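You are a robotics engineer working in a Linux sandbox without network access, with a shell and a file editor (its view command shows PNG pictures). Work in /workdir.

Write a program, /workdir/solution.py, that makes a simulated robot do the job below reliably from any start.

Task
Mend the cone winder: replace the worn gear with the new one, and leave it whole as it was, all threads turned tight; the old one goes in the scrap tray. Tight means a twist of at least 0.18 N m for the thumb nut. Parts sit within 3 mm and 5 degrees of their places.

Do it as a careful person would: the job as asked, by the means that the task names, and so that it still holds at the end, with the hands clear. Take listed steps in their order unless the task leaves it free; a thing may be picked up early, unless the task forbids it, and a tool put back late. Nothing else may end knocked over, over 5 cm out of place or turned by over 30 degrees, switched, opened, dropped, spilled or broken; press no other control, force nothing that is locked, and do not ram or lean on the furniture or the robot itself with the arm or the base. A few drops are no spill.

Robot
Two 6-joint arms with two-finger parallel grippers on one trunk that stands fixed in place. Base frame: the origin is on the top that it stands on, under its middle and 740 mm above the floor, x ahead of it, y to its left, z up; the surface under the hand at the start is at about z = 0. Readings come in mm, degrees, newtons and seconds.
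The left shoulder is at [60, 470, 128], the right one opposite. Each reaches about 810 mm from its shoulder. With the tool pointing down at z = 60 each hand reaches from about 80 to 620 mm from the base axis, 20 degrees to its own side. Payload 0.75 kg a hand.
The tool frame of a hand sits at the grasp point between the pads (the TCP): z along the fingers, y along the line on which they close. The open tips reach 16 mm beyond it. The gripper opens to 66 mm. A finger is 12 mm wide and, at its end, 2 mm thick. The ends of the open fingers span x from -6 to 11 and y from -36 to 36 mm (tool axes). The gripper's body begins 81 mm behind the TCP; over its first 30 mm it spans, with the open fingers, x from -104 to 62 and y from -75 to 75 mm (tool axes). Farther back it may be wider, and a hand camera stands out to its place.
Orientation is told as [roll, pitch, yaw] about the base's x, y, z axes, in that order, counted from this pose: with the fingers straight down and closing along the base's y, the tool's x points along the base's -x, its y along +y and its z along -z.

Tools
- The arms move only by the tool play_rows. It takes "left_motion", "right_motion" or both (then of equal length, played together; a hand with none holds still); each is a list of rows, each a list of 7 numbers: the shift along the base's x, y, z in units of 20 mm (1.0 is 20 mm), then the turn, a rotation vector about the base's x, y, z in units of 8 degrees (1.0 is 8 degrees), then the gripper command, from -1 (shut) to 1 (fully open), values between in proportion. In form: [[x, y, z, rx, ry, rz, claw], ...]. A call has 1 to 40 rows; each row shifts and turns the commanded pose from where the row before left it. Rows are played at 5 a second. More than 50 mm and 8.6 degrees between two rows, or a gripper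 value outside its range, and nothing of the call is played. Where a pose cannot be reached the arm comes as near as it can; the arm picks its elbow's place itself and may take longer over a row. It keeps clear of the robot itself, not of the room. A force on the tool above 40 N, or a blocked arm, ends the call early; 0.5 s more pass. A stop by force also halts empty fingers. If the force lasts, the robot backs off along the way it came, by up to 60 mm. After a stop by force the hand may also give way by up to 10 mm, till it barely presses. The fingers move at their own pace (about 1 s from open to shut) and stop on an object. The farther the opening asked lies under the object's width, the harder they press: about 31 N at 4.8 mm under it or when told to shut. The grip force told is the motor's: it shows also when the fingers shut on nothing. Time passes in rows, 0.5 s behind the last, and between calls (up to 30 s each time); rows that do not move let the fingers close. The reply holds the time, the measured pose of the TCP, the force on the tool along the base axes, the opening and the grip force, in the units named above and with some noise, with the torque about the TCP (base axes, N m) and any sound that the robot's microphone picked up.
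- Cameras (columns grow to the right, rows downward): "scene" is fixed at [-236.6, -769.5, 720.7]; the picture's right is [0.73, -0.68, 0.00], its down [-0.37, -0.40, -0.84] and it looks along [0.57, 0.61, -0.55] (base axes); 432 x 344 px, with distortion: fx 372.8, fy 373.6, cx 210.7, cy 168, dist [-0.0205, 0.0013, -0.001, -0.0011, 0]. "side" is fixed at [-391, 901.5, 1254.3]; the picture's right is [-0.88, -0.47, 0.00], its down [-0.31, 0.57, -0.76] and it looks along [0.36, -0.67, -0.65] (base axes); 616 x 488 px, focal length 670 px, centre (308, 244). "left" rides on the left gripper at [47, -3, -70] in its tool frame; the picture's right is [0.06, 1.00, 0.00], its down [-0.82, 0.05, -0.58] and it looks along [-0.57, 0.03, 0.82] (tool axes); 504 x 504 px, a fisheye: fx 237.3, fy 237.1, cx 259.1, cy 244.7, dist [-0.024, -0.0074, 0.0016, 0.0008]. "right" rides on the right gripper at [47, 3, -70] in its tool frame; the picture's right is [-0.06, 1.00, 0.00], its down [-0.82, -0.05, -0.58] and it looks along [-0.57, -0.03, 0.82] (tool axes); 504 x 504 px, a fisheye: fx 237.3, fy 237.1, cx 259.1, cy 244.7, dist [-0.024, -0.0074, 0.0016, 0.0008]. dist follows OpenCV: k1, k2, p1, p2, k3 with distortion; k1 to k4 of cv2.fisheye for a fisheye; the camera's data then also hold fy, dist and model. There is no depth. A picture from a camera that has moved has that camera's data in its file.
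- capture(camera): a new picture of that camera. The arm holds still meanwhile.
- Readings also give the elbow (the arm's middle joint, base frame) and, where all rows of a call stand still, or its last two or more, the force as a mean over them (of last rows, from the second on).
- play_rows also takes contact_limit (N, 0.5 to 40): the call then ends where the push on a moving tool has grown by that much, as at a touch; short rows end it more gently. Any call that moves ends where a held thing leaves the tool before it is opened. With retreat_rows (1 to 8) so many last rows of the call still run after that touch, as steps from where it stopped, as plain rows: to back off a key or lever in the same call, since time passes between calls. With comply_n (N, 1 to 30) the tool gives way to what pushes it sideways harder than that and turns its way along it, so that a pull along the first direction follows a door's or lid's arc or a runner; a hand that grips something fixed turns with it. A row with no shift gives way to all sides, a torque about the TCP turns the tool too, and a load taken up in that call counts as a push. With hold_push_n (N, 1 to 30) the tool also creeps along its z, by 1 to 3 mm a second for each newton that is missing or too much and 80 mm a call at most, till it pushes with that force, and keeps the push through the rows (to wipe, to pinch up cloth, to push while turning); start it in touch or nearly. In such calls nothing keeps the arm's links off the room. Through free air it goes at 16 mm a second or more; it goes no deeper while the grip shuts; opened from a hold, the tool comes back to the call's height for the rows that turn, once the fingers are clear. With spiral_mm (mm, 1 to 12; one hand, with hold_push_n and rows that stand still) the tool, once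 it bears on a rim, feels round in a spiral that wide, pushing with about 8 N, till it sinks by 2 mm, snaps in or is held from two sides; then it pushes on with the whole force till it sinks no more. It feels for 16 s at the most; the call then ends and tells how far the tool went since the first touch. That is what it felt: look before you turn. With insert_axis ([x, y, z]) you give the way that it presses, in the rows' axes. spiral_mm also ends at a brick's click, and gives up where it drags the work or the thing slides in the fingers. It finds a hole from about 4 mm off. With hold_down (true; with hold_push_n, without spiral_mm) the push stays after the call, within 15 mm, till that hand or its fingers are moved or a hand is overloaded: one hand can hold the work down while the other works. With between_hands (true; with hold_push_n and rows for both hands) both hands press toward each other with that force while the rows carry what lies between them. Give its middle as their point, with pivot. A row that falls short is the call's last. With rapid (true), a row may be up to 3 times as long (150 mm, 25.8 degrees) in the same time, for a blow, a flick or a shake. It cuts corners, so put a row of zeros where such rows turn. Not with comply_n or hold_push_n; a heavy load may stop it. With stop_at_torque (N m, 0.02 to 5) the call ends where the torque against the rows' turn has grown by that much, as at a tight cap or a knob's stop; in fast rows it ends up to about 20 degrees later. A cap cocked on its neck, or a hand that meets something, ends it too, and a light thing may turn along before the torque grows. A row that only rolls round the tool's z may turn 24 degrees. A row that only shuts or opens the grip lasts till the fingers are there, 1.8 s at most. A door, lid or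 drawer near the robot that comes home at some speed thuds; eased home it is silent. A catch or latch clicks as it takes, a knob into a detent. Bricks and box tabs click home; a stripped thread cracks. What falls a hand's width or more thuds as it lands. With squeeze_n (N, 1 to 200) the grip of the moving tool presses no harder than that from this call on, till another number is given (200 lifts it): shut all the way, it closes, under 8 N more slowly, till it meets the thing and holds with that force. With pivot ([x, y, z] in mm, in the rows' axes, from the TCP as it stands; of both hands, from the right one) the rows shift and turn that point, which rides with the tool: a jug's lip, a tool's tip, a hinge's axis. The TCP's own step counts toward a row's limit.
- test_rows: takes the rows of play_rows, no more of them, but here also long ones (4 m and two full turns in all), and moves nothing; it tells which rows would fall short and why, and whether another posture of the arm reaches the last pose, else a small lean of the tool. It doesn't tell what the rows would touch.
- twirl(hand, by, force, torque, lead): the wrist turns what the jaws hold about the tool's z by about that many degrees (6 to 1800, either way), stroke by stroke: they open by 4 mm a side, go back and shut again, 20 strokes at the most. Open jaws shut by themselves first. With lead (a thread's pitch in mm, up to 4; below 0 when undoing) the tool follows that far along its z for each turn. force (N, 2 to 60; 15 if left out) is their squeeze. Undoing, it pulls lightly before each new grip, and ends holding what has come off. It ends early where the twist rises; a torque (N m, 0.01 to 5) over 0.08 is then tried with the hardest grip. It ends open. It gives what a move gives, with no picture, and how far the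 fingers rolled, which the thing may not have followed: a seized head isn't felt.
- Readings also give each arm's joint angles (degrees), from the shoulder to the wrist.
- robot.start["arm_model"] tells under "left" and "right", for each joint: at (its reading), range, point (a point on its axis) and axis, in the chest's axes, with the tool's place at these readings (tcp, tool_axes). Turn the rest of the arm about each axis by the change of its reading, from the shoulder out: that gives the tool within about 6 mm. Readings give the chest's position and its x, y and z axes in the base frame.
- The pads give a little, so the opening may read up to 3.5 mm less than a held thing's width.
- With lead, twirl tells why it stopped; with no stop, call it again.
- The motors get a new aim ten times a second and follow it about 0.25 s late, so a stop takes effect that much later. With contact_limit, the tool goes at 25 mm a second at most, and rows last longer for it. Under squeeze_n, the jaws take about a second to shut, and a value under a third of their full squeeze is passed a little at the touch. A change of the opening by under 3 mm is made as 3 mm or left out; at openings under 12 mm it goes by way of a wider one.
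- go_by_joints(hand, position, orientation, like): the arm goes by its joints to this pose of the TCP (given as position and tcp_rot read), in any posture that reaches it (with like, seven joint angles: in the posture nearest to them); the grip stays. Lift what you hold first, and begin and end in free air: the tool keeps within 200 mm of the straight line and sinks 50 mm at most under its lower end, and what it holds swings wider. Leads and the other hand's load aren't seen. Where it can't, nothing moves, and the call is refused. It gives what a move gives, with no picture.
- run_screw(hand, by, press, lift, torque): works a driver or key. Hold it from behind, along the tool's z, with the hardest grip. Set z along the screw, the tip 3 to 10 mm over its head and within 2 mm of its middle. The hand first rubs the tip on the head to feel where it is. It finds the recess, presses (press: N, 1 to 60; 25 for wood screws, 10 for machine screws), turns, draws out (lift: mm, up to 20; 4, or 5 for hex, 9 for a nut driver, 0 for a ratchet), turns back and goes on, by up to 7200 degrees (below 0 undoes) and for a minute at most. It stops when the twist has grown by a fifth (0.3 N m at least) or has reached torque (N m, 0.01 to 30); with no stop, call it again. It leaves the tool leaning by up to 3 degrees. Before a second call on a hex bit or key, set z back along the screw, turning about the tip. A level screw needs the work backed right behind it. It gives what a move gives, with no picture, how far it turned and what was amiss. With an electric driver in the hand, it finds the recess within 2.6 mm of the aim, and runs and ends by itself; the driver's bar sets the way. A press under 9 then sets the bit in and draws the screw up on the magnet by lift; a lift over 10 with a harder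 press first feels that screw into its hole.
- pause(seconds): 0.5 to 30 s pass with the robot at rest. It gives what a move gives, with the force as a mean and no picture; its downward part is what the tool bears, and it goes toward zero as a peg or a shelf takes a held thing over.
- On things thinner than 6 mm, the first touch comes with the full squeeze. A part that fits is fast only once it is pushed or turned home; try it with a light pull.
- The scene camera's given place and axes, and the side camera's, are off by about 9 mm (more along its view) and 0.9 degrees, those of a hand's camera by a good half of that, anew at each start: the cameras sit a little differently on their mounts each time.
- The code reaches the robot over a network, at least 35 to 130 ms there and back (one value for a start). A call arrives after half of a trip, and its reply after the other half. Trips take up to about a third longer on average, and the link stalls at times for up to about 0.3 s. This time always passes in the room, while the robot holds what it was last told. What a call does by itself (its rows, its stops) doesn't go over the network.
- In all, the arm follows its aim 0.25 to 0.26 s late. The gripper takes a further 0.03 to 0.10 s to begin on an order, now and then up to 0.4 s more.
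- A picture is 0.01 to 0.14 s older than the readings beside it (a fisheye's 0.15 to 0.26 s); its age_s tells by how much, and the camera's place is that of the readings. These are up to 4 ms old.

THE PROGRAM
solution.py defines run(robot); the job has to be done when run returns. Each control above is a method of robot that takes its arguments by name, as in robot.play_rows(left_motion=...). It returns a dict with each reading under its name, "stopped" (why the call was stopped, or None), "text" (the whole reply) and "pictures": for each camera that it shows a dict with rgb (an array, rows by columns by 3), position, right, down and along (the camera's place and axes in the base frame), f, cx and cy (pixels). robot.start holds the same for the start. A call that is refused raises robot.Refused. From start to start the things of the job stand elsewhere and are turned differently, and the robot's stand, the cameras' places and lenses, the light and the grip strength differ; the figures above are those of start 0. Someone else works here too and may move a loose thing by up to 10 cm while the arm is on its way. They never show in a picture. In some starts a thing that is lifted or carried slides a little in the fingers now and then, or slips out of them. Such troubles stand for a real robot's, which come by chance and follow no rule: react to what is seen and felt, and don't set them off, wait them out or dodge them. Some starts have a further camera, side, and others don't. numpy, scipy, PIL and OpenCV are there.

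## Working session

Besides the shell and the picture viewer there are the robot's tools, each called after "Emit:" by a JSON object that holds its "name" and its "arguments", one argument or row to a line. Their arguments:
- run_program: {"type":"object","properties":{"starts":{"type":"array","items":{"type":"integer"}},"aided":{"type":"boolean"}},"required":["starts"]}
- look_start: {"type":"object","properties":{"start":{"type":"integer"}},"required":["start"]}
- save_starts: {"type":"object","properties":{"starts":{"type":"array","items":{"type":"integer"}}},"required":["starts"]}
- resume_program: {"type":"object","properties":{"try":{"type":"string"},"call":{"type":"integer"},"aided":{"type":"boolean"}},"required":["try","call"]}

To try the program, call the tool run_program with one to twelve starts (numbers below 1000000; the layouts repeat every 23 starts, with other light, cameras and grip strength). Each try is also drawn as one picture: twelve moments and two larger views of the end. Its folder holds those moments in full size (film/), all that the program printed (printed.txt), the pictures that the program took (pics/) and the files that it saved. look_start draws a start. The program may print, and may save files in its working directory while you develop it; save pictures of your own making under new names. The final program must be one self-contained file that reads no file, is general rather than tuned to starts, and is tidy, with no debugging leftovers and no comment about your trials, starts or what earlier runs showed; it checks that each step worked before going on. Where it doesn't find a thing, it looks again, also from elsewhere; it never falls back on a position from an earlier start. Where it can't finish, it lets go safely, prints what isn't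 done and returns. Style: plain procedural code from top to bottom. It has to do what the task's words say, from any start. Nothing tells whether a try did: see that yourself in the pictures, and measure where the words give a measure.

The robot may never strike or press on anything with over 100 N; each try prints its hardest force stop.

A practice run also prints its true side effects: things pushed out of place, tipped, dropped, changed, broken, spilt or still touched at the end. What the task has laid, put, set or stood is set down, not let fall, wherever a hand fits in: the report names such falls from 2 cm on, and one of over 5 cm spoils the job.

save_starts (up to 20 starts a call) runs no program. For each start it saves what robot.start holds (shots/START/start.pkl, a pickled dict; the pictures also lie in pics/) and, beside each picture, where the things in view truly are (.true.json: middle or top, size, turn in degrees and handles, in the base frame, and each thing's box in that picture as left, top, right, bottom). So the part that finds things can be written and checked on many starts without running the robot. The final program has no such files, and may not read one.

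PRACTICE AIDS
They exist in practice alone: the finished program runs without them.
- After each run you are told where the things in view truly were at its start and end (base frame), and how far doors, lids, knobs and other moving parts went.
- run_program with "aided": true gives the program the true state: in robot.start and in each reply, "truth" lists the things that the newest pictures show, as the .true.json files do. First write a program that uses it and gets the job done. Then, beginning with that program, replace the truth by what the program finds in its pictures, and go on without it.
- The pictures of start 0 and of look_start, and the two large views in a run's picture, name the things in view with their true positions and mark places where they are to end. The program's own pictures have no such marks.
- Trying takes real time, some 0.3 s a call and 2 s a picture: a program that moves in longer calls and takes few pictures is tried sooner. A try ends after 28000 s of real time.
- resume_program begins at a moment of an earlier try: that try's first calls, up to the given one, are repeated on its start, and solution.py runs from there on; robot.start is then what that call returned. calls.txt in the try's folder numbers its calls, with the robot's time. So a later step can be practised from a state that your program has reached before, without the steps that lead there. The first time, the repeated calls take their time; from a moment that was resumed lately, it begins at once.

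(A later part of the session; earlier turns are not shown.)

Emit:
{"name": "run_program", "arguments": {
  "starts": [600,601,602,603,604,605,606,607,608,609,610,611]
}}

```text
start 600: the program ran to its end; ended at 1167 s after 681 calls; force stops 0; side effects: none; picture: runs/053_start600/film.png
truly, at the start (base frame, mm): drive gear middle [255.0, 82.0, 58.0], turned -90.0 degrees; spindle gear middle [255.0, -40.0, 58.0], turned -90.0 degrees; new gear middle [234.0, -227.0, 23.0], turned 104.0 degrees; bridge plate middle [255.0, 30.0, 62.0], turned -90.0 degrees; thumb nut middle [255.0, 10.0, 75.0], turned -90.0 degrees; winding head middle [255.0, -40.0, 104.0], turned -90.0 degrees; winder crank middle [255.0, 99.0, 96.0], turned -90.0 degrees; worn gear middle [255.0, 10.0, 44.0], turned -84.0 degrees; scrap tray top [270.0, -340.0, 15.0], turned -90.0 degrees; cone winder base middle [255.0, 30.0, 44.0], turned -90.0 degrees; cone winder project board middle [320.0, -70.0, 6.0], turned -90.0 degrees; scrap tray middle [270.0, -340.0, 22.0], turned -90.0 degrees; cone winder leaflet middle [584.0, -412.0, 133.0], turned -90.0 degrees; paper tape roll middle [650.0, 220.0, 8.0], turned -90.0 degrees; blue t-shirt middle [422.0, 421.0, 34.0], its own corners (two of the hem, then the upper outer ends) [[422.0, 352.0, 2.0], [422.0, 409.0, 1.0], [516.0, 450.0, 1.0], [340.0, 362.0, 5.0]], the middle of its top edge [427.0, 512.0, 2.0], 21% lying open; ribbon reel middle [640.0, 315.0, 11.0], turned -20.0 degrees
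truly, at the end (base frame, mm): drive gear middle [255.0, 82.0, 58.0], turned -90.0 degrees; spindle gear middle [255.0, -40.0, 58.0], turned -89.0 degrees; new gear middle [255.0, 10.0, 44.0], turned 109.0 degrees; bridge plate middle [255.0, 30.0, 62.0], turned -90.0 degrees; thumb nut middle [255.0, 10.0, 75.0], turned -49.0 degrees; winding head middle [255.0, -40.0, 103.0], turned -92.0 degrees; winder crank middle [255.0, 99.0, 96.0], turned -91.0 degrees; worn gear middle [270.0, -339.0, 27.0], turned -89.0 degrees; scrap tray top [270.0, -340.0, 15.0], turned -90.0 degrees; scrap tray middle [270.0, -340.0, 22.0], turned -90.0 degrees; cone winder project board middle [320.0, -70.0, 6.0], turned -90.0 degrees; cone winder base middle [255.0, 30.0, 44.0], turned -90.0 degrees; blue t-shirt middle [422.0, 421.0, 34.0], its own corners (two of the hem, then the upper outer ends) [[422.0, 352.0, 2.0], [422.0, 409.0, 1.0], [516.0, 450.0, 1.0], [340.0, 362.0, 5.0]], the middle of its top edge [427.0, 512.0, 2.0], 21% lying open; cone winder leaflet middle [584.0, -412.0, 133.0], turned -90.0 degrees; ribbon reel middle [640.0, 315.0, 11.0], turned -20.0 degrees; paper tape roll middle [650.0, 220.0, 8.0], turned -90.0 degrees
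[1167] The cone winder is mended, and the worn gear is in the scrap tray.

start 601: the program ran to its end; ended at 1063 s after 586 calls; force stops 0; side effects: none; picture: runs/053_start601/film.png
truly, at the start (base frame, mm): drive gear middle [255.0, 82.0, 58.0], turned -90.0 degrees; spindle gear middle [255.0, -40.0, 58.0], turned -90.0 degrees; new gear middle [148.0, -176.0, 17.0], turned 3.0 degrees; bridge plate middle [255.0, 30.0, 62.0], turned -90.0 degrees; thumb nut middle [255.0, 10.0, 75.0], turned -90.0 degrees; winding head middle [255.0, -40.0, 104.0], turned -90.0 degrees; winder crank middle [255.0, 99.0, 96.0], turned -90.0 degrees; worn gear middle [255.0, 10.0, 44.0], turned -84.0 degrees; scrap tray top [270.0, -340.0, 15.0], turned -90.0 degrees; cone winder base middle [255.0, 30.0, 44.0], turned -90.0 degrees; cone winder project board middle [320.0, -70.0, 6.0], turned -90.0 degrees; scrap tray middle [270.0, -340.0, 22.0], turned -90.0 degrees; cone winder leaflet middle [585.0, -390.0, 133.0], turned -90.0 degrees; paper tape roll middle [650.0, 220.0, 8.0], turned -90.0 degrees; blue t-shirt middle [422.0, 421.0, 34.0], its own corners (two of the hem, then the upper outer ends) [[422.0, 352.0, 2.0], [422.0, 409.0, 1.0], [516.0, 450.0, 1.0], [340.0, 362.0, 5.0]], the middle of its top edge [427.0, 512.0, 2.0], 21% lying open
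truly, at the end (base frame, mm): drive gear middle [255.0, 82.0, 58.0], turned -91.0 degrees; spindle gear middle [255.0, -40.0, 58.0], turned -90.0 degrees; new gear middle [255.0, 10.0, 44.0], turned -73.0 degrees; bridge plate middle [255.0, 29.0, 62.0], turned -90.0 degrees; thumb nut middle [255.0, 10.0, 75.0], turned 133.0 degrees; winding head middle [255.0, -41.0, 103.0], turned -94.0 degrees; winder crank middle [255.0, 99.0, 96.0], turned -90.0 degrees; worn gear middle [268.0, -340.0, 27.0], turned -85.0 degrees; scrap tray top [270.0, -340.0, 15.0], turned -90.0 degrees; scrap tray middle [270.0, -340.0, 22.0], turned -90.0 degrees; cone winder project board middle [320.0, -70.0, 6.0], turned -90.0 degrees; cone winder base middle [255.0, 30.0, 44.0], turned -90.0 degrees; blue t-shirt middle [422.0, 421.0, 34.0], its own corners (two of the hem, then the upper outer ends) [[422.0, 352.0, 2.0], [422.0, 409.0, 1.0], [516.0, 450.0, 1.0], [340.0, 362.0, 5.0]], the middle of its top edge [427.0, 512.0, 2.0], 21% lying open; cone winder leaflet middle [585.0, -390.0, 133.0], turned -90.0 degrees; paper tape roll middle [650.0, 220.0, 8.0], turned -90.0 degrees
[1063] The cone winder is mended, and the worn gear is in the scrap tray.

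start 602: the program ran to its end; ended at 1417 s after 411 calls; force stops 0; side effects: none; picture: runs/053_start602/film.png
truly, at the start (base frame, mm): drive gear middle [255.0, 82.0, 58.0], turned -90.0 degrees; spindle gear middle [255.0, -40.0, 58.0], turned -90.0 degrees; new gear middle [186.0, -207.0, 23.0], turned 177.0 degrees; bridge plate middle [255.0, 30.0, 62.0], turned -90.0 degrees; thumb nut middle [255.0, 10.0, 75.0], turned -90.0 degrees; winding head middle [255.0, -40.0, 104.0], turned -90.0 degrees; winder crank middle [255.0, 99.0, 96.0], turned -90.0 degrees; worn gear middle [255.0, 10.0, 44.0], turned -84.0 degrees; scrap tray top [270.0, -340.0, 15.0], turned -90.0 degrees; cone winder base middle [255.0, 30.0, 44.0], turned -90.0 degrees; cone winder project board middle [320.0, -70.0, 6.0], turned -90.0 degrees; scrap tray middle [270.0, -340.0, 22.0], turned -90.0 degrees; paper tape roll middle [650.0, 220.0, 8.0], turned -90.0 degrees; blue t-shirt middle [422.0, 421.0, 34.0], its own corners (two of the hem, then the upper outer ends) [[422.0, 352.0, 2.0], [422.0, 409.0, 1.0], [516.0, 450.0, 1.0], [340.0, 362.0, 5.0]], the middle of its top edge [427.0, 512.0, 2.0], 21% lying open; cone winder leaflet middle [586.0, -409.0, 133.0], turned -89.0 degrees
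truly, at the end (base frame, mm): drive gear middle [254.0, 84.0, 58.0], turned -92.0 degrees; spindle gear middle [251.0, -38.0, 58.0], turned -94.0 degrees; new gear middle [186.0, -207.0, 23.0], turned 177.0 degrees; bridge plate middle [263.0, 30.0, 72.0], turned -91.0 degrees; thumb nut middle [340.0, 221.0, 19.0], turned -136.0 degrees; winding head middle [355.0, -154.0, 46.0], turned -92.0 degrees; winder crank middle [250.0, 220.0, 33.0], turned -1.0 degrees; worn gear middle [252.0, 12.0, 44.0], turned -86.0 degrees; scrap tray top [270.0, -340.0, 15.0], turned -90.0 degrees; scrap tray middle [270.0, -340.0, 22.0], turned -90.0 degrees; cone winder project board middle [320.0, -70.0, 6.0], turned -90.0 degrees; cone winder base middle [253.0, 32.0, 44.0], turned -91.0 degrees; blue t-shirt middle [422.0, 421.0, 34.0], its own corners (two of the hem, then the upper outer ends) [[422.0, 352.0, 2.0], [422.0, 409.0, 1.0], [516.0, 450.0, 1.0], [340.0, 362.0, 5.0]], the middle of its top edge [427.0, 512.0, 2.0], 21% lying open; cone winder leaflet middle [586.0, -409.0, 133.0], turned -89.0 degrees; ribbon reel middle [640.0, 315.0, 11.0], turned -20.0 degrees; paper tape roll middle [650.0, 220.0, 8.0], turned -90.0 degrees
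[446] Mishap: the left arm was stopped on its way (stopped in row 5 (left hand): the held thing left the tool; the commanded pose is now the measured one)
[823] Looking from elsewhere, as the right hand has no clear way
[873] Mishap: the fingers shut to 9 mm on the bridge
[1417] Stopped, as the bridge was not found. Not done: take the bridge off; put the worn gear in the tray; put the new gear in; put the bridge back; put the

start 603: the program ran to its end; ended at 1179 s after 667 calls; force stops 0; side effects: none; picture: runs/053_start603/film.png
truly, at the start (base frame, mm): drive gear middle [255.0, 82.0, 58.0], turned -90.0 degrees; spindle gear middle [255.0, -40.0, 58.0], turned -90.0 degrees; new gear middle [240.0, -200.0, 23.0], turned -90.0 degrees; bridge plate middle [255.0, 30.0, 62.0], turned -90.0 degrees; thumb nut middle [255.0, 10.0, 75.0], turned -90.0 degrees; winding head middle [255.0, -40.0, 104.0], turned -90.0 degrees; winder crank middle [255.0, 99.0, 96.0], turned -90.0 degrees; worn gear middle [255.0, 10.0, 44.0], turned -84.0 degrees; scrap tray top [270.0, -340.0, 15.0], turned -90.0 degrees; cone winder base middle [255.0, 30.0, 44.0], turned -90.0 degrees; cone winder project board middle [320.0, -70.0, 6.0], turned -90.0 degrees; scrap tray middle [270.0, -340.0, 22.0], turned -90.0 degrees; cone winder leaflet middle [577.0, -378.0, 133.0], turned -89.0 degrees; paper tape roll middle [650.0, 220.0, 8.0], turned -90.0 degrees; blue t-shirt middle [422.0, 421.0, 34.0], its own corners (two of the hem, then the upper outer ends) [[422.0, 352.0, 2.0], [422.0, 409.0, 1.0], [516.0, 450.0, 1.0], [340.0, 362.0, 5.0]], the middle of its top edge [427.0, 512.0, 2.0], 21% lying open; ribbon reel middle [640.0, 315.0, 11.0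], turned -20.0 degrees
truly, at the end (base frame, mm): drive gear middle [254.0, 84.0, 58.0], turned -94.0 degrees; spindle gear middle [253.0, -38.0, 58.0], turned -92.0 degrees; new gear middle [254.0, 12.0, 44.0], turned -94.0 degrees; bridge plate middle [253.0, 32.0, 62.0], turned -90.0 degrees; thumb nut middle [254.0, 12.0, 75.0], turned -50.0 degrees; winding head middle [253.0, -38.0, 103.0], turned -92.0 degrees; winder crank middle [254.0, 101.0, 96.0], turned -90.0 degrees; worn gear middle [270.0, -338.0, 27.0], turned -86.0 degrees; scrap tray top [270.0, -339.0, 15.0], turned -90.0 degrees; scrap tray middle [270.0, -339.0, 22.0], turned -90.0 degrees; cone winder project board middle [320.0, -69.0, 6.0], turned -90.0 degrees; cone winder base middle [254.0, 32.0, 44.0], turned -90.0 degrees; blue t-shirt middle [422.0, 421.0, 34.0], its own corners (two of the hem, then the upper outer ends) [[422.0, 352.0, 2.0], [422.0, 409.0, 1.0], [516.0, 450.0, 1.0], [340.0, 362.0, 5.0]], the middle of its top edge [427.0, 512.0, 2.0], 21% lying open; cone winder leaflet middle [577.0, -378.0, 133.0], turned -89.0 degrees; ribbon reel middle [640.0, 315.0, 11.0], turned -20.0 degrees; paper tape roll middle [650.0, 220.0, 8.0], turned -90.0 degrees
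[1179] The cone winder is mended, and the worn gear is in the scrap tray.

start 604: the program ran to its end; ended at 1027 s after 581 calls; force stops 0; side effects: none; picture: runs/053_start604/film.png
truly, at the start (base frame, mm): drive gear middle [255.0, 82.0, 58.0], turned -90.0 degrees; spindle gear middle [255.0, -40.0, 58.0], turned -90.0 degrees; new gear middle [174.0, -173.0, 22.0], turned -114.0 degrees; bridge plate middle [255.0, 30.0, 62.0], turned -90.0 degrees; thumb nut middle [255.0, 10.0, 75.0], turned -90.0 degrees; winding head middle [255.0, -40.0, 104.0], turned -90.0 degrees; winder crank middle [255.0, 99.0, 96.0], turned -90.0 degrees; worn gear middle [255.0, 10.0, 44.0], turned -84.0 degrees; scrap tray top [304.0, -251.0, 15.0], turned 172.0 degrees; cone winder base middle [255.0, 30.0, 44.0], turned -90.0 degrees; scrap tray middle [304.0, -251.0, 22.0], turned 172.0 degrees; cone winder project board middle [320.0, -70.0, 6.0], turned -90.0 degrees; cone winder leaflet middle [581.0, -390.0, 133.0], turned -92.0 degrees; blue t-shirt middle [422.0, 421.0, 34.0], its own corners (two of the hem, then the upper outer ends) [[422.0, 352.0, 2.0], [422.0, 409.0, 1.0], [516.0, 450.0, 1.0], [340.0, 362.0, 5.0]], the middle of its top edge [427.0, 512.0, 2.0], 21% lying open; paper tape roll middle [650.0, 220.0, 8.0], turned -90.0 degrees; ribbon reel middle [640.0, 315.0, 11.0], turned -20.0 degrees
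truly, at the end (base frame, mm): drive gear middle [255.0, 82.0, 58.0], turned -91.0 degrees; spindle gear middle [255.0, -39.0, 58.0], turned -90.0 degrees; new gear middle [255.0, 10.0, 44.0], turned 171.0 degrees; bridge plate middle [254.0, 30.0, 62.0], turned -90.0 degrees; thumb nut middle [255.0, 10.0, 75.0], turned -42.0 degrees; winding head middle [255.0, -39.0, 104.0], turned -91.0 degrees; winder crank middle [255.0, 99.0, 96.0], turned -90.0 degrees; worn gear middle [305.0, -246.0, 27.0], turned -85.0 degrees; scrap tray top [304.0, -253.0, 15.0], turned 172.0 degrees; scrap tray middle [304.0, -253.0, 22.0], turned 172.0 degrees; cone winder project board middle [320.0, -70.0, 6.0], turned -90.0 degrees; cone winder base middle [255.0, 30.0, 44.0], turned -90.0 degrees; blue t-shirt middle [422.0, 421.0, 34.0], its own corners (two of the hem, then the upper outer ends) [[422.0, 352.0, 2.0], [422.0, 409.0, 1.0], [516.0, 450.0, 1.0], [340.0, 362.0, 5.0]], the middle of its top edge [427.0, 512.0, 2.0], 21% lying open; cone winder leaflet middle [581.0, -390.0, 133.0], turned -92.0 degrees; ribbon reel middle [640.0, 315.0, 11.0], turned -20.0 degrees; paper tape roll middle [650.0, 220.0, 8.0], turned -90.0 degrees
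[1027] The cone winder is mended, and the worn gear is in the scrap tray.

start 605: the program ran to its end; ended at 1032 s after 592 calls; force stops 0; side effects: none; picture: runs/053_start605/film.png
truly, at the start (base frame, mm): drive gear middle [255.0, 82.0, 58.0], turned -90.0 degrees; spindle gear middle [255.0, -40.0, 58.0], turned -90.0 degrees; new gear middle [168.0, -217.0, 20.0], turned -3.0 degrees; bridge plate middle [255.0, 30.0, 62.0], turned -90.0 degrees; thumb nut middle [255.0, 10.0, 75.0], turned -90.0 degrees; winding head middle [255.0, -40.0, 104.0], turned -90.0 degrees; winder crank middle [255.0, 99.0, 96.0], turned -90.0 degrees; worn gear middle [255.0, 10.0, 44.0], turned -84.0 degrees; scrap tray top [304.0, -225.0, 15.0], turned -173.0 degrees; scrap tray middle [304.0, -225.0, 22.0], turned -173.0 degrees; cone winder base middle [255.0, 30.0, 44.0], turned -90.0 degrees; cone winder project board middle [320.0, -70.0, 6.0], turned -90.0 degrees; cone winder leaflet middle [578.0, -417.0, 133.0], turned -90.0 degrees; blue t-shirt middle [422.0, 421.0, 34.0], its own corners (two of the hem, then the upper outer ends) [[422.0, 352.0, 2.0], [422.0, 409.0, 1.0], [516.0, 450.0, 1.0], [340.0, 362.0, 5.0]], the middle of its top edge [427.0, 512.0, 2.0], 21% lying open; paper tape roll middle [650.0, 220.0, 8.0], turned -90.0 degrees; ribbon reel middle [640.0, 315.0, 11.0], turned -20.0 degrees
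truly, at the end (base frame, mm): drive gear middle [255.0, 82.0, 58.0], turned -91.0 degrees; spindle gear middle [255.0, -40.0, 58.0], turned -91.0 degrees; new gear middle [255.0, 10.0, 44.0], turned -78.0 degrees; bridge plate middle [254.0, 30.0, 62.0], turned -90.0 degrees; thumb nut middle [255.0, 10.0, 75.0], turned -56.0 degrees; winding head middle [255.0, -40.0, 103.0], turned -92.0 degrees; winder crank middle [255.0, 99.0, 96.0], turned -90.0 degrees; worn gear middle [305.0, -223.0, 27.0], turned -85.0 degrees; scrap tray top [304.0, -225.0, 15.0], turned -173.0 degrees; scrap tray middle [304.0, -225.0, 22.0], turned -173.0 degrees; cone winder project board middle [320.0, -70.0, 6.0], turned -90.0 degrees; cone winder base middle [255.0, 30.0, 44.0], turned -90.0 degrees; blue t-shirt middle [422.0, 421.0, 34.0], its own corners (two of the hem, then the upper outer ends) [[422.0, 352.0, 2.0], [422.0, 409.0, 1.0], [516.0, 450.0, 1.0], [340.0, 362.0, 5.0]], the middle of its top edge [427.0, 512.0, 2.0], 21% lying open; cone winder leaflet middle [578.0, -417.0, 133.0], turned -90.0 degrees; ribbon reel middle [640.0, 315.0, 11.0], turned -20.0 degrees; paper tape roll middle [650.0, 220.0, 8.0], turned -90.0 degrees
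[1032] The cone winder is mended, and the worn gear is in the scrap tray.

start 606: the program ran to its end; ended at 1017 s after 581 calls; force stops 0; side effects: none; picture: runs/053_start606/film.png
truly, at the start (base frame, mm): drive gear middle [255.0, 82.0, 58.0], turned -90.0 degrees; spindle gear middle [255.0, -40.0, 58.0], turned -90.0 degrees; new gear middle [171.0, -212.0, 21.0], turned 118.0 degrees; bridge plate middle [255.0, 30.0, 62.0], turned -90.0 degrees; thumb nut middle [255.0, 10.0, 75.0], turned -90.0 degrees; winding head middle [255.0, -40.0, 104.0], turned -90.0 degrees; winder crank middle [255.0, 99.0, 96.0], turned -90.0 degrees; worn gear middle [255.0, 10.0, 44.0], turned -84.0 degrees; scrap tray top [270.0, -340.0, 15.0], turned -90.0 degrees; cone winder base middle [255.0, 30.0, 44.0], turned -90.0 degrees; cone winder project board middle [320.0, -70.0, 6.0], turned -90.0 degrees; scrap tray middle [270.0, -340.0, 22.0], turned -90.0 degrees; cone winder leaflet middle [589.0, -390.0, 133.0], turned -90.0 degrees; blue t-shirt middle [422.0, 421.0, 34.0], its own corners (two of the hem, then the upper outer ends) [[422.0, 352.0, 2.0], [422.0, 409.0, 1.0], [516.0, 450.0, 1.0], [340.0, 362.0, 5.0]], the middle of its top edge [427.0, 512.0, 2.0], 21% lying open; paper tape roll middle [650.0, 220.0, 8.0], turned -90.0 degrees; ribbon reel middle [640.0, 315.0, 11.0], turned -20.0 degrees
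truly, at the end (base frame, mm): drive gear middle [254.0, 83.0, 58.0], turned -93.0 degrees; spindle gear middle [253.0, -39.0, 58.0], turned -92.0 degrees; new gear middle [254.0, 11.0, 44.0], turned 42.0 degrees; bridge plate middle [253.0, 31.0, 62.0], turned -90.0 degrees; thumb nut middle [254.0, 11.0, 75.0], turned -54.0 degrees; winding head middle [253.0, -39.0, 103.0], turned -91.0 degrees; winder crank middle [254.0, 100.0, 96.0], turned -91.0 degrees; worn gear middle [270.0, -339.0, 27.0], turned -87.0 degrees; scrap tray top [270.0, -340.0, 15.0], turned -90.0 degrees; scrap tray middle [270.0, -340.0, 22.0], turned -90.0 degrees; cone winder project board middle [320.0, -70.0, 6.0], turned -90.0 degrees; cone winder base middle [254.0, 31.0, 44.0], turned -90.0 degrees; blue t-shirt middle [422.0, 421.0, 34.0], its own corners (two of the hem, then the upper outer ends) [[422.0, 352.0, 2.0], [422.0, 409.0, 1.0], [516.0, 450.0, 1.0], [340.0, 362.0, 5.0]], the middle of its top edge [427.0, 512.0, 2.0], 21% lying open; cone winder leaflet middle [589.0, -390.0, 133.0], turned -90.0 degrees; ribbon reel middle [640.0, 315.0, 11.0], turned -20.0 degrees; paper tape roll middle [650.0, 220.0, 8.0], turned -90.0 degrees
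[1017] The cone winder is mended, and the worn gear is in the scrap tray.

start 607: the program ran to its end; ended at 1028 s after 588 calls; force stops 0; side effects: none; picture: runs/053_start607/film.png
truly, at the start (base frame, mm): drive gear middle [205.0, 132.0, 58.0], turned -90.0 degrees; spindle gear middle [205.0, 10.0, 58.0], turned -90.0 degrees; new gear middle [138.0, -124.0, 23.0], turned 19.0 degrees; bridge plate middle [205.0, 80.0, 62.0], turned -90.0 degrees; thumb nut middle [205.0, 60.0, 75.0], turned -90.0 degrees; winding head middle [205.0, 10.0, 104.0], turned -90.0 degrees; winder crank middle [205.0, 149.0, 96.0], turned -90.0 degrees; worn gear middle [205.0, 60.0, 44.0], turned -84.0 degrees; scrap tray top [220.0, -290.0, 15.0], turned -90.0 degrees; cone winder base middle [205.0, 80.0, 44.0], turned -90.0 degrees; cone winder project board middle [270.0, -20.0, 6.0], turned -90.0 degrees; scrap tray middle [220.0, -290.0, 22.0], turned -90.0 degrees; blue t-shirt middle [372.0, 471.0, 34.0], its own corners (two of the hem, then the upper outer ends) [[372.0, 402.0, 2.0], [372.0, 459.0, 1.0], [466.0, 500.0, 1.0], [290.0, 412.0, 5.0]], the middle of its top edge [377.0, 562.0, 2.0], 21% lying open; paper tape roll middle [600.0, 270.0, 8.0], turned -90.0 degrees; cone winder leaflet middle [531.0, -393.0, 133.0], turned -89.0 degrees; ribbon reel middle [590.0, 365.0, 11.0], turned -20.0 degrees
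truly, at the end (base frame, mm): drive gear middle [205.0, 132.0, 58.0], turned -91.0 degrees; spindle gear middle [205.0, 10.0, 58.0], turned -90.0 degrees; new gear middle [205.0, 60.0, 44.0], turned 19.0 degrees; bridge plate middle [205.0, 80.0, 62.0], turned -90.0 degrees; thumb nut middle [205.0, 60.0, 75.0], turned 127.0 degrees; winding head middle [205.0, 10.0, 103.0], turned -91.0 degrees; winder crank middle [205.0, 149.0, 96.0], turned -90.0 degrees; worn gear middle [220.0, -290.0, 27.0], turned -86.0 degrees; scrap tray top [220.0, -290.0, 15.0], turned -90.0 degrees; scrap tray middle [220.0, -290.0, 22.0], turned -90.0 degrees; cone winder project board middle [270.0, -20.0, 6.0], turned -90.0 degrees; cone winder base middle [205.0, 80.0, 44.0], turned -90.0 degrees; blue t-shirt middle [372.0, 471.0, 34.0], its own corners (two of the hem, then the upper outer ends) [[372.0, 402.0, 2.0], [372.0, 459.0, 1.0], [466.0, 500.0, 1.0], [290.0, 412.0, 5.0]], the middle of its top edge [377.0, 562.0, 2.0], 21% lying open; cone winder leaflet middle [531.0, -393.0, 133.0], turned -89.0 degrees; ribbon reel middle [590.0, 365.0, 11.0], turned -20.0 degrees; paper tape roll middle [600.0, 270.0, 8.0], turned -90.0 degrees
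[1028] The cone winder is mended, and the worn gear is in the scrap tray.

start 608: the program ran to its end; ended at 1018 s after 579 calls; force stops 0; side effects: none; picture: runs/053_start608/film.png
truly, at the start (base frame, mm): drive gear middle [255.0, 82.0, 58.0], turned -90.0 degrees; spindle gear middle [255.0, -40.0, 58.0], turned -90.0 degrees; new gear middle [145.0, -168.0, 12.0], turned -125.0 degrees; bridge plate middle [255.0, 30.0, 62.0], turned -90.0 degrees; thumb nut middle [255.0, 10.0, 75.0], turned -90.0 degrees; winding head middle [255.0, -40.0, 104.0], turned -90.0 degrees; winder crank middle [255.0, 99.0, 96.0], turned -90.0 degrees; worn gear middle [255.0, 10.0, 44.0], turned -84.0 degrees; scrap tray top [270.0, -340.0, 15.0], turned -90.0 degrees; cone winder base middle [255.0, 30.0, 44.0], turned -90.0 degrees; scrap tray middle [270.0, -340.0, 22.0], turned -90.0 degrees; cone winder project board middle [320.0, -70.0, 6.0], turned -90.0 degrees; cone winder leaflet middle [585.0, -390.0, 133.0], turned -90.0 degrees; blue t-shirt middle [422.0, 421.0, 34.0], its own corners (two of the hem, then the upper outer ends) [[422.0, 352.0, 2.0], [422.0, 409.0, 1.0], [516.0, 450.0, 1.0], [340.0, 362.0, 5.0]], the middle of its top edge [427.0, 512.0, 2.0], 21% lying open; paper tape roll middle [650.0, 220.0, 8.0], turned -90.0 degrees; ribbon reel middle [640.0, 315.0, 11.0], turned -20.0 degrees
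truly, at the end (base frame, mm): drive gear middle [255.0, 83.0, 58.0], turned -93.0 degrees; spindle gear middle [255.0, -39.0, 58.0], turned -92.0 degrees; new gear middle [255.0, 11.0, 44.0], turned -125.0 degrees; bridge plate middle [255.0, 31.0, 62.0], turned -90.0 degrees; thumb nut middle [255.0, 11.0, 75.0], turned -44.0 degrees; winding head middle [255.0, -39.0, 103.0], turned -91.0 degrees; winder crank middle [255.0, 100.0, 96.0], turned -91.0 degrees; worn gear middle [269.0, -341.0, 27.0], turned -86.0 degrees; scrap tray top [270.0, -340.0, 15.0], turned -90.0 degrees; scrap tray middle [270.0, -340.0, 22.0], turned -90.0 degrees; cone winder project board middle [320.0, -70.0, 6.0], turned -90.0 degrees; cone winder base middle [255.0, 31.0, 44.0], turned -90.0 degrees; blue t-shirt middle [422.0, 421.0, 34.0], its own corners (two of the hem, then the upper outer ends) [[422.0, 352.0, 2.0], [422.0, 409.0, 1.0], [516.0, 450.0, 1.0], [340.0, 362.0, 5.0]], the middle of its top edge [427.0, 512.0, 2.0], 21% lying open; cone winder leaflet middle [585.0, -390.0, 133.0], turned -90.0 degrees; ribbon reel middle [640.0, 315.0, 11.0], turned -20.0 degrees; paper tape roll middle [650.0, 220.0, 8.0], turned -90.0 degrees
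[1018] The cone winder is mended, and the worn gear is in the scrap tray.

start 609: the program ran to its end; ended at 1014 s after 572 calls; force stops 0; side effects: none; picture: runs/053_start609/film.png
truly, at the start (base frame, mm): drive gear middle [255.0, 82.0, 58.0], turned -90.0 degrees; spindle gear middle [255.0, -40.0, 58.0], turned -90.0 degrees; new gear middle [155.0, -245.0, 18.0], turned -80.0 degrees; bridge plate middle [255.0, 30.0, 62.0], turned -90.0 degrees; thumb nut middle [255.0, 10.0, 75.0], turned -90.0 degrees; winding head middle [255.0, -40.0, 104.0], turned -90.0 degrees; winder crank middle [255.0, 99.0, 96.0], turned -90.0 degrees; worn gear middle [255.0, 10.0, 44.0], turned -84.0 degrees; scrap tray top [270.0, -340.0, 15.0], turned -90.0 degrees; cone winder base middle [255.0, 30.0, 44.0], turned -90.0 degrees; cone winder project board middle [320.0, -70.0, 6.0], turned -90.0 degrees; scrap tray middle [270.0, -340.0, 22.0], turned -90.0 degrees; cone winder leaflet middle [577.0, -378.0, 133.0], turned -89.0 degrees; blue t-shirt middle [422.0, 421.0, 34.0], its own corners (two of the hem, then the upper outer ends) [[422.0, 352.0, 2.0], [422.0, 409.0, 1.0], [516.0, 450.0, 1.0], [340.0, 362.0, 5.0]], the middle of its top edge [427.0, 512.0, 2.0], 21% lying open; paper tape roll middle [650.0, 220.0, 8.0], turned -90.0 degrees; ribbon reel middle [640.0, 315.0, 11.0], turned -20.0 degrees
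truly, at the end (base frame, mm): drive gear middle [255.0, 82.0, 58.0], turned -92.0 degrees; spindle gear middle [255.0, -40.0, 58.0], turned -92.0 degrees; new gear middle [255.0, 11.0, 44.0], turned -154.0 degrees; bridge plate middle [255.0, 30.0, 62.0], turned -90.0 degrees; thumb nut middle [255.0, 10.0, 75.0], turned -53.0 degrees; winding head middle [255.0, -40.0, 103.0], turned -92.0 degrees; winder crank middle [255.0, 99.0, 96.0], turned -90.0 degrees; worn gear middle [271.0, -338.0, 27.0], turned -84.0 degrees; scrap tray top [270.0, -340.0, 15.0], turned -90.0 degrees; scrap tray middle [270.0, -340.0, 22.0], turned -90.0 degrees; cone winder project board middle [320.0, -70.0, 6.0], turned -90.0 degrees; cone winder base middle [255.0, 30.0, 44.0], turned -90.0 degrees; blue t-shirt middle [422.0, 421.0, 34.0], its own corners (two of the hem, then the upper outer ends) [[422.0, 352.0, 2.0], [422.0, 409.0, 1.0], [516.0, 450.0, 1.0], [340.0, 362.0, 5.0]], the middle of its top edge [427.0, 512.0, 2.0], 21% lying open; cone winder leaflet middle [577.0, -378.0, 133.0], turned -89.0 degrees; paper tape roll middle [650.0, 220.0, 8.0], turned -90.0 degrees; yarn cake middle [630.0, 430.0, 30.0], turned -70.0 degrees
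[1014] The cone winder is mended, and the worn gear is in the scrap tray.

start 610: the program ran to its end; ended at 976 s after 555 calls; force stops 0; side effects: none; picture: runs/053_start610/film.png
truly, at the start (base frame, mm): drive gear middle [255.0, 82.0, 58.0], turned -90.0 degrees; spindle gear middle [255.0, -40.0, 58.0], turned -90.0 degrees; new gear middle [210.0, -172.0, 23.0], turned -22.0 degrees; bridge plate middle [255.0, 30.0, 62.0], turned -90.0 degrees; thumb nut middle [255.0, 10.0, 75.0], turned -90.0 degrees; winding head middle [255.0, -40.0, 104.0], turned -90.0 degrees; winder crank middle [255.0, 99.0, 96.0], turned -90.0 degrees; worn gear middle [255.0, 10.0, 44.0], turned -84.0 degrees; scrap tray top [270.0, -340.0, 15.0], turned -90.0 degrees; cone winder base middle [255.0, 30.0, 44.0], turned -90.0 degrees; scrap tray middle [270.0, -340.0, 22.0], turned -90.0 degrees; cone winder project board middle [320.0, -70.0, 6.0], turned -90.0 degrees; cone winder leaflet middle [575.0, -397.0, 133.0], turned -89.0 degrees; blue t-shirt middle [422.0, 421.0, 34.0], its own corners (two of the hem, then the upper outer ends) [[422.0, 352.0, 2.0], [422.0, 409.0, 1.0], [516.0, 450.0, 1.0], [340.0, 362.0, 5.0]], the middle of its top edge [427.0, 512.0, 2.0], 21% lying open; paper tape roll middle [650.0, 220.0, 8.0], turned -90.0 degrees; ribbon reel middle [640.0, 315.0, 11.0], turned -20.0 degrees
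truly, at the end (base frame, mm): drive gear middle [254.0, 83.0, 58.0], turned -91.0 degrees; spindle gear middle [252.0, -39.0, 58.0], turned -89.0 degrees; new gear middle [253.0, 11.0, 44.0], turned -21.0 degrees; bridge plate middle [254.0, 32.0, 62.0], turned -91.0 degrees; thumb nut middle [253.0, 11.0, 75.0], turned -48.0 degrees; winding head middle [253.0, -39.0, 103.0], turned -91.0 degrees; winder crank middle [254.0, 100.0, 96.0], turned -91.0 degrees; worn gear middle [270.0, -340.0, 27.0], turned -87.0 degrees; scrap tray top [270.0, -340.0, 15.0], turned -90.0 degrees; scrap tray middle [270.0, -340.0, 22.0], turned -90.0 degrees; cone winder project board middle [320.0, -70.0, 6.0], turned -90.0 degrees; cone winder base middle [253.0, 31.0, 44.0], turned -91.0 degrees; blue t-shirt middle [422.0, 421.0, 34.0], its own corners (two of the hem, then the upper outer ends) [[422.0, 352.0, 2.0], [422.0, 409.0, 1.0], [516.0, 450.0, 1.0], [340.0, 362.0, 5.0]], the middle of its top edge [427.0, 512.0, 2.0], 21% lying open; cone winder leaflet middle [575.0, -397.0, 133.0], turned -89.0 degrees; ribbon reel middle [640.0, 315.0, 11.0], turned -20.0 degrees; paper tape roll middle [650.0, 220.0, 8.0], turned -90.0 degrees
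[976] The cone winder is mended, and the worn gear is in the scrap tray.

start 611: the program ran to its end; ended at 1025 s after 581 calls; force stops 0; side effects: none; picture: runs/053_start611/film.png
truly, at the start (base frame, mm): drive gear middle [205.0, 132.0, 58.0], turned -90.0 degrees; spindle gear middle [205.0, 10.0, 58.0], turned -90.0 degrees; new gear middle [168.0, -166.0, 23.0], turned -54.0 degrees; bridge plate middle [205.0, 80.0, 62.0], turned -90.0 degrees; thumb nut middle [205.0, 60.0, 75.0], turned -90.0 degrees; winding head middle [205.0, 10.0, 104.0], turned -90.0 degrees; winder crank middle [205.0, 149.0, 96.0], turned -90.0 degrees; worn gear middle [205.0, 60.0, 44.0], turned -84.0 degrees; scrap tray top [220.0, -290.0, 15.0], turned -90.0 degrees; cone winder base middle [205.0, 80.0, 44.0], turned -90.0 degrees; cone winder project board middle [270.0, -20.0, 6.0], turned -90.0 degrees; scrap tray middle [220.0, -290.0, 22.0], turned -90.0 degrees; cone winder leaflet middle [531.0, -382.0, 133.0], turned -90.0 degrees; paper tape roll middle [600.0, 270.0, 8.0], turned -90.0 degrees; blue t-shirt middle [372.0, 471.0, 34.0], its own corners (two of the hem, then the upper outer ends) [[372.0, 402.0, 2.0], [372.0, 459.0, 1.0], [466.0, 500.0, 1.0], [290.0, 412.0, 5.0]], the middle of its top edge [377.0, 562.0, 2.0], 21% lying open; ribbon reel middle [590.0, 365.0, 11.0], turned -20.0 degrees
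truly, at the end (base frame, mm): drive gear middle [204.0, 134.0, 58.0], turned -90.0 degrees; spindle gear middle [204.0, 11.0, 58.0], turned -91.0 degrees; new gear middle [204.0, 62.0, 44.0], turned -55.0 degrees; bridge plate middle [204.0, 81.0, 62.0], turned -90.0 degrees; thumb nut middle [204.0, 61.0, 75.0], turned -53.0 degrees; winding head middle [204.0, 11.0, 103.0], turned -90.0 degrees; winder crank middle [204.0, 151.0, 96.0], turned -91.0 degrees; worn gear middle [220.0, -289.0, 27.0], turned -87.0 degrees; scrap tray top [220.0, -289.0, 15.0], turned -90.0 degrees; scrap tray middle [220.0, -289.0, 22.0], turned -90.0 degrees; cone winder project board middle [270.0, -19.0, 6.0], turned -90.0 degrees; cone winder base middle [204.0, 81.0, 44.0], turned -90.0 degrees; blue t-shirt middle [372.0, 471.0, 34.0], its own corners (two of the hem, then the upper outer ends) [[372.0, 402.0, 2.0], [372.0, 459.0, 1.0], [466.0, 500.0, 1.0], [290.0, 412.0, 5.0]], the middle of its top edge [377.0, 562.0, 2.0], 21% lying open; cone winder leaflet middle [531.0, -382.0, 133.0], turned -90.0 degrees; ribbon reel middle [590.0, 365.0, 11.0], turned -20.0 degrees; paper tape roll middle [600.0, 270.0, 8.0], turned -90.0 degrees
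[1025] The cone winder is mended, and the worn gear is in the scrap tray.
```

```bash
cd /workdir; sed -n '/STEP 7/,$p' runs/053_start602/log.txt | grep -v "\] travel" | cut -c1-210 | head -90
```

```text
[419] STEP 7 take_bridge_off left
[431] look left bo128/128 ba204/232 br180/180 [-0.14 -0.56 -0.05 -0.03 -0.06  0.03] [ -2.  27. 129.] [-2.8   1.6  -1.15] [-2.69  1.33 -1.08]
[433] look left bo103/103 ba150/183 br169/171 [-0.6   0.21 -0.75 -0.05 -0.16  0.02] [-2. 27. 94.] [-3.1   1.7  -1.13] [-2.73  1.9  -1.16]
[437] trim 1 [0.93 0.01 0.39] [-0.12  0.24  0.95 -0.02]
[438] shut bridge left [-2.06 27.06 74.57] [ 0.06 -0.29 88.86] F [1.6, -2.0, 1.7] M [0.06, 0.06, 0.02] w 29.4 33.1 None []
[443] look left bo76/76 ba120/130 [ 0.02  0.13  0.17 -0.02 -0.08  0.01] [ -2.  28. 101.] [-2.99  1.57 -1.11] [-2.75  1.76 -1.16]
[443] grip bridge 249 0.94 [ 0.56  0.25 -0.18 -0.01  0.21 -0.11] 0
[446] Mishap: the left arm was stopped on its way (stopped in row 5 (left hand): the held thing left the tool; the commanded pose is now the measured one)
[463] look left bo123/123 ba167/202 [ 0.52 -0.32  0.37 -0.03  0.07  0.05] [ 50.  92. 129.] [-2.84  1.86 -1.2 ] [-3.01  1.54 -1.13]
[463] look left bo123/123 ba164/201 [ 0.21 -0.02  0.28 -0.04 -0.01  0.02] [ 50.  92. 129.] [-2.98  2.22 -1.29] [-3.01  1.54 -1.13]
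[463] look left bo123/123 ba165/201 [ 0.22 -0.06  0.28 -0.04 -0.01  0.03] [ 50.  92. 129.] [-2.98  2.12 -1.28] [-3.01  1.54 -1.13]
[463] look left bo124/124 ba165/201 [ 0.21  0.02  0.28 -0.05 -0.01  0.02] [ 50.  92. 129.] [-2.98  2.4  -1.29] [-3.01  1.54 -1.13]
[463] search bridge 0.65 [-0.89 97.74 79.48] [0.09 0.35 0.93] 94 0.39 [ 0.96 96.3  79.02] [0.09 0.34 0.94]
[463] search bridge 0.65 [-0.89 97.74 81.84] [0.29 0.33 0.9 ] 84 0.33 [ 2.56 98.94 81.81] [0.28 0.29 0.92]
[463] search bridge 0.65 [-0.17 88.16 83.62] [-0.09 -0.35  0.93] 83 0.33 [ 1.97 88.1  83.06] [-0.08 -0.34  0.94]
[463] search bridge 0.65 [-0.17 88.16 85.47] [-0.08 -0.3   0.95] 82 0.32 [ 2.51 88.17 84.87] [-0.08 -0.3   0.95]
[463] search bridge 0.64 [-2.97 53.81 89.12] [0. 0. 1.] 34 0.18 [-0.62 55.93 88.57] [0.01 0.02 1.  ]
[463] search bridge 0.63 [ 2.83 29.22 88.9 ] [-0.1  -0.01  0.99] 100 0.55 [ 2.02 26.93 86.63] [-0.13 -0.04  0.99]
[463] search bridge 0.63 [ 2.83 29.22 88.27] [-0.21 -0.02  0.98] 108 0.58 [ 2.49 27.86 86.37] [-0.27  0.    0.96]
[463] search bridge 0.63 [-6.69 23.08 85.25] [0.18 0.11 0.98] 37 0.21 [-4.34 21.45 84.74] [0.17 0.09 0.98]
[463] search bridge 0.63 [-6.69 23.08 84.89] [0.07 0.13 0.99] 43 0.24 [-4.75 21.64 84.15] [0.06 0.1  0.99]
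[463] search bridge 0.63 [ 2.17 34.66 88.63] [0.16 0.02 0.99] 102 0.63 [ 1.97 30.96 85.48] [0.2  0.01 0.98]
[463] search bridge 0.63 [ 2.17 34.66 89.12] [0. 0. 1.] 97 0.63 [ 1.79 33.94 86.11] [-0.07 -0.    1.  ]
[463] search bridge 0.62 [-6.3  30.75 85.76] [-0.13 -0.1   0.99] 12 0.07 [-2.89 29.84 85.46] [-0.14 -0.1   0.99]
[463] search bridge 0.62 [-6.3  30.75 85.29] [-0.17 -0.16  0.97] 15 0.1 [-4.57 28.48 85.06] [-0.17 -0.16  0.97]
[463] search bridge 0.62 [-3.39 56.3  88.1 ] [0.06 0.05 1.  ] 20 0.13 [-2.22 57.08 87.88] [0.06 0.04 1.  ]
[463] search bridge 0.62 [-3.39 56.3  89.12] [0. 0. 1.] 23 0.15 [-1.22 54.92 88.63] [ 0.01 -0.01  1.  ]
[463] slid 99 0.6305732484076433
[475] look left bo131/131 ba194/248 [ 0.28 -0.62  0.05  0.03  0.02  0.03] [  2.  62. 130.] [-2.7   1.8  -1.19] [-2.99  1.83 -1.18]
[475] look left bo132/132 ba193/248 [ 0.19 -0.15 -0.01 -0.02 -0.01  0.04] [  2.  62. 130.] [-2.73  2.1  -1.17] [-2.99  1.83 -1.18]
[475] look left bo132/132 ba194/248 [ 0.19 -0.2  -0.02 -0.02 -0.01  0.04] [  2.  62. 130.] [-2.74  1.96 -1.18] [-2.99  1.83 -1.18]
[475] look left bo132/132 ba194/248 [ 0.19 -0.11 -0.01 -0.03 -0.    0.04] [  2.  62. 130.] [-2.73  2.21 -1.17] [-2.99  1.83 -1.18]
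[475] search seat bridge 72 0.46 [-0.34  0.    1.81  0.05 -0.21  0.07]
[475] search bridge 0.77 [ 0.45 51.37 89.12] [0. 0. 1.] 154 0.55 [ 1.34 53.87 84.26] [-0.05 -0.02  1.  ]
[475] search bridge 0.73 [ 3.38 58.59 87.06] [ 0.26 -0.05  0.96] 151 0.54 [ 0.6  54.02 84.05] [ 0.18 -0.01  0.98]
[475] search bridge 0.73 [ 3.38 58.59 87.98] [0.26 0.   0.97] 151 0.54 [ 0.6  53.96 83.92] [ 0.19 -0.01  0.98]
[475] search bridge 0.73 [ 0.67 48.07 89.12] [0. 0. 1.] 139 0.51 [ 1.22 44.52 84.11] [0.08 0.   1.  ]
[475] search bridge 0.73 [ 3.38 58.59 87.06] [-0.26  0.05  0.96] 141 0.51 [ 0.69 57.64 83.48] [-0.2   0.01  0.98]
[475] search bridge 0.73 [ 3.38 58.59 87.98] [-0.26  0.    0.97] 146 0.51 [ 0.63 56.11 84.37] [-0.16  0.01  0.99]
[475] search bridge 0.71 [ 1.42 52.55 89.08] [0.05 0.01 1.  ] 154 0.55 [ 1.22 54.24 83.97] [-0.02 -0.02  1.  ]
[475] search bridge 0.71 [ 1.42 52.55 88.94] [0.1  0.01 0.99] 149 0.53 [ 0.52 52.63 87.07] [0.07 0.   1.  ]
[475] search bridge 0.7 [-0.6  19.9  89.12] [0. 0. 1.] 141 0.64 [ 0.79 20.38 84.42] [ 0.08 -0.    1.  ]
[475] search bridge 0.69 [-1.65 20.67 89.12] [0. 0. 1.] 142 0.64 [ 0.68 20.6  84.52] [ 0.07 -0.01  1.  ]
[475] search bridge 0.68 [ 1.28 54.79 87.79] [-0.11  0.04  0.99] 139 0.51 [ 0.63 53.95 83.93] [-0.16  0.01  0.99]
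[475] search bridge 0.68 [ 1.28 54.79 88.9 ] [-0.1  -0.01  0.99] 143 0.52 [ 0.59 53.26 84.19] [-0.18  0.01  0.98]
[475] slid 139 0.634703196347032
[489] look left bo143/143 ba191/287 [ 0.03  0.07 -0.06 -0.02  0.   -0.03] [ 26.  44. 130.] [-2.98  2.05 -1.19] [-2.93  1.93 -1.19]
[489] look left bo143/143 ba191/287 [ 0.03  0.03 -0.06 -0.02 -0.   -0.02] [ 26.  44. 130.] [-2.98  2.06 -1.18] [-2.93  1.93 -1.19]
[489] look left bo143/143 ba192/287 [ 0.01 -0.02 -0.08 -0.01 -0.01 -0.02] [ 26.  44. 130.] [-2.99  1.96 -1.18] [-2.93  1.93 -1.19]
[489] look left bo143/143 ba192/287 [ 0.04  0.08 -0.05 -0.02  0.01 -0.03] [ 26.  44. 130.] [-2.98  2.17 -1.19] [-2.93  1.93 -1.19]
[489] search seat bridge 2 0.01 [ 0.08 -0.   -0.17 -0.01  0.05 -0.02]
[489] search bridge 0.76 [-0.44 43.15 89.12] [0. 0. 1.] 82 0.4 [ 1.41 45.07 87.81] [ 0.02 -0.09  1.  ]
[489] search bridge 0.75 [-0.43 46.37 89.12] [0. 0. 1.] 79 0.39 [ 1.44 47.52 87.77] [-0.02  0.09  1.  ]
[489] search bridge 0.74 [ 0.48 48.42 89.12] [0. 0. 1.] 89 0.45 [ 1.54 50.68 88.15] [ 0.02 -0.1   1.  ]
[489] search bridge 0.74 [  0.48 -40.46  88.03] [-0.21 -0.03  0.98] 18 0.09 [ -0.04 -41.98  87.93] [-0.21 -0.03  0.98]
[489] search bridge 0.74 [  0.48 -40.46  89.12] [0. 0. 1.] 17 0.09 [ -0.3  -40.45  88.92] [-0. -0.  1.]
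[489] search bridge 0.73 [  0.48 -40.46  88.03] [0.21 0.03 0.98] 18 0.09 [ -0.04 -42.09  87.93] [0.21 0.04 0.98]
[489] search bridge 0.73 [  0.48 -40.46  89.12] [0. 0. 1.] 16 0.09 [  0.94 -40.76  89.09] [ 0.   -0.01  1.  ]
[489] search bridge 0.73 [ 0.47 43.8  89.12] [0. 0. 1.] 78 0.39 [ 1.33 42.55 87.51] [-0.02  0.09  1.  ]
[489] search bridge 0.72 [ 0.91  8.26 89.07] [ 0.05 -0.01  1.  ] 16 0.07 [-1.21  9.87 88.87] [ 0.05 -0.02  1.  ]
[489] search bridge 0.72 [ 1.48 15.58 83.93] [-0.23  0.15  0.96] 35 0.14 [ 0.81 17.85 84.02] [-0.23  0.15  0.96]
[489] search bridge 0.72 [ 1.48 15.58 88.97] [-0.05  0.01  1.  ] 20 0.08 [-0.42 17.52 88.96] [-0.05  0.01  1.  ]
[489] slid 95 0.46798029556650245
[500] look left bo140/140 ba183/238 [-0.12  0.4   0.03 -0.04 -0.06 -0.04] [ 28.  74. 129.] [-2.99  2.15 -1.22] [-2.94  1.96 -1.19]
[500] look left bo140/140 ba187/238 [-0.    0.16  0.07 -0.01 -0.03 -0.02] [ 28.  74. 129.] [-2.92  2.09 -1.22] [-2.94  1.96 -1.19]
[500] look left bo140/140 ba185/238 [-0.02  0.11  0.05 -0.01 -0.04 -0.02] [ 28.  74. 129.] [-2.92  1.91 -1.2 ] [-2.94  1.96 -1.19]
[500] look left bo140/140 ba187/238 [ 0.02  0.21  0.08 -0.01 -0.02 -0.02] [ 28.  74. 129.] [-2.89  2.21 -1.22] [-2.94  1.96 -1.19]
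[500] search seat bridge 28 0.18 [ 0.7  -0.02 -1.61 -0.28  0.5  -0.48]
[500] search bridge 0.78 [ 1.84 76.41 88.48] [0.16 0.   0.99] 88 0.43 [ 2.2  76.4  87.07] [ 0.13 -0.09  0.99]
[500] search bridge 0.78 [ 1.84 76.41 88.24] [0.16 0.1  0.98] 62 0.31 [ 2.35 75.93 87.88] [0.15 0.1  0.98]
[500] search bridge 0.77 [ 1.84 76.41 88.48] [-0.16  0.    0.99] 87 0.42 [ 2.17 71.44 87.27] [-0.13  0.09  0.99]
[500] search bridge 0.77 [ 1.84 76.41 88.24] [-0.16 -0.1   0.98] 70 0.35 [ 2.34 75.23 87.9 ] [-0.15 -0.08  0.99]
[500] search bridge 0.74 [-1.48 72.88 89.12] [0. 0. 1.] 75 0.37 [-0.23 73.46 88.07] [ 0.01 -0.1   1.  ]
[500] search bridge 0.74 [-1.48 72.88 89.12] [0. 0. 1.] 79 0.41 [ 2.31 73.1  89.57] [0.01 0.02 1.  ]
[500] search bridge 0.74 [ 1.8  19.29 84.75] [-0.18  0.14  0.97] 51 0.24 [ 1.07 20.7  84.43] [-0.21  0.15  0.97]
[500] search bridge 0.74 [ 1.8  19.29 88.74] [-0.15  0.03  0.99] 33 0.15 [ 1.3  22.11 88.55] [-0.15  0.04  0.99]
[500] search bridge 0.74 [ 0.66  6.05 88.96] [ 0.1  -0.02  0.99] 10 0.05 [-0.17  6.4  88.96] [ 0.1  -0.02  0.99]
[500] search bridge 0.74 [ 0.66  6.05 89.07] [ 0.05 -0.01  1.  ] 9 0.04 [-0.08  6.41 89.19] [ 0.05 -0.01  1.  ]
[500] search bridge 0.73 [ 1.42 52.86 88.93] [0.05 0.   1.  ] 97 0.48 [ 1.35 53.13 87.56] [ 0.03 -0.09  1.  ]
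[500] search bridge 0.73 [ 1.09 24.8  89.12] [0. 0. 1.] 94 0.48 [ 1.31 22.89 88.67] [-0.   -0.11  0.99]
[500] search bridge 0.73 [ 1.09 24.8  89.09] [-0.05  0.01  1.  ] 100 0.49 [ 1.09 22.84 88.4 ] [-0.07 -0.1   0.99]
[500] slid 129 0.6262135922330098
[511] look left bo138/138 ba186/228 [ 0.11  0.35  0.11 -0.05 -0.02 -0.05] [ 28.  87. 129.] [-2.95  2.22 -1.25] [-2.93  1.96 -1.19]
[511] look left bo138/138 ba185/229 [ 0.09  0.16  0.08 -0.01 -0.03 -0.03] [ 28.  87. 129.] [-2.95  2.22 -1.25] [-2.93  1.96 -1.19]
[511] look left bo138/138 ba185/227 [ 0.08  0.12  0.08 -0.01 -0.03 -0.03] [ 28.  87. 129.] [-2.97  1.98 -1.26] [-2.93  1.96 -1.19]
[511] look left bo138/138 ba185/231 [ 0.1   0.21  0.1  -0.02 -0.02 -0.04] [ 28.  87. 129.] [-2.93  2.38 -1.25] [-2.93  1.96 -1.19]
[511] search bridge 0.76 [ 1.31 90.07 82.25] [-0.05 -0.36  0.93] 76 0.36 [ 1.89 90.6  82.43] [-0.05 -0.36  0.93]
[511] search bridge 0.76 [ 1.31 90.07 84.42] [-0.05 -0.31  0.95] 74 0.37 [ 1.98 89.6  84.52] [-0.05 -0.3   0.95]
[511] search bridge 0.74 [ 2.95 93.39 80.94] [0.1  0.36 0.93] 76 0.36 [ 2.01 93.23 80.9 ] [0.1  0.35 0.93]
[511] search bridge 0.74 [ 2.95 93.39 83.43] [0.05 0.31 0.95] 68 0.35 [ 1.99 93.58 83.49] [0.05 0.29 0.96]
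```

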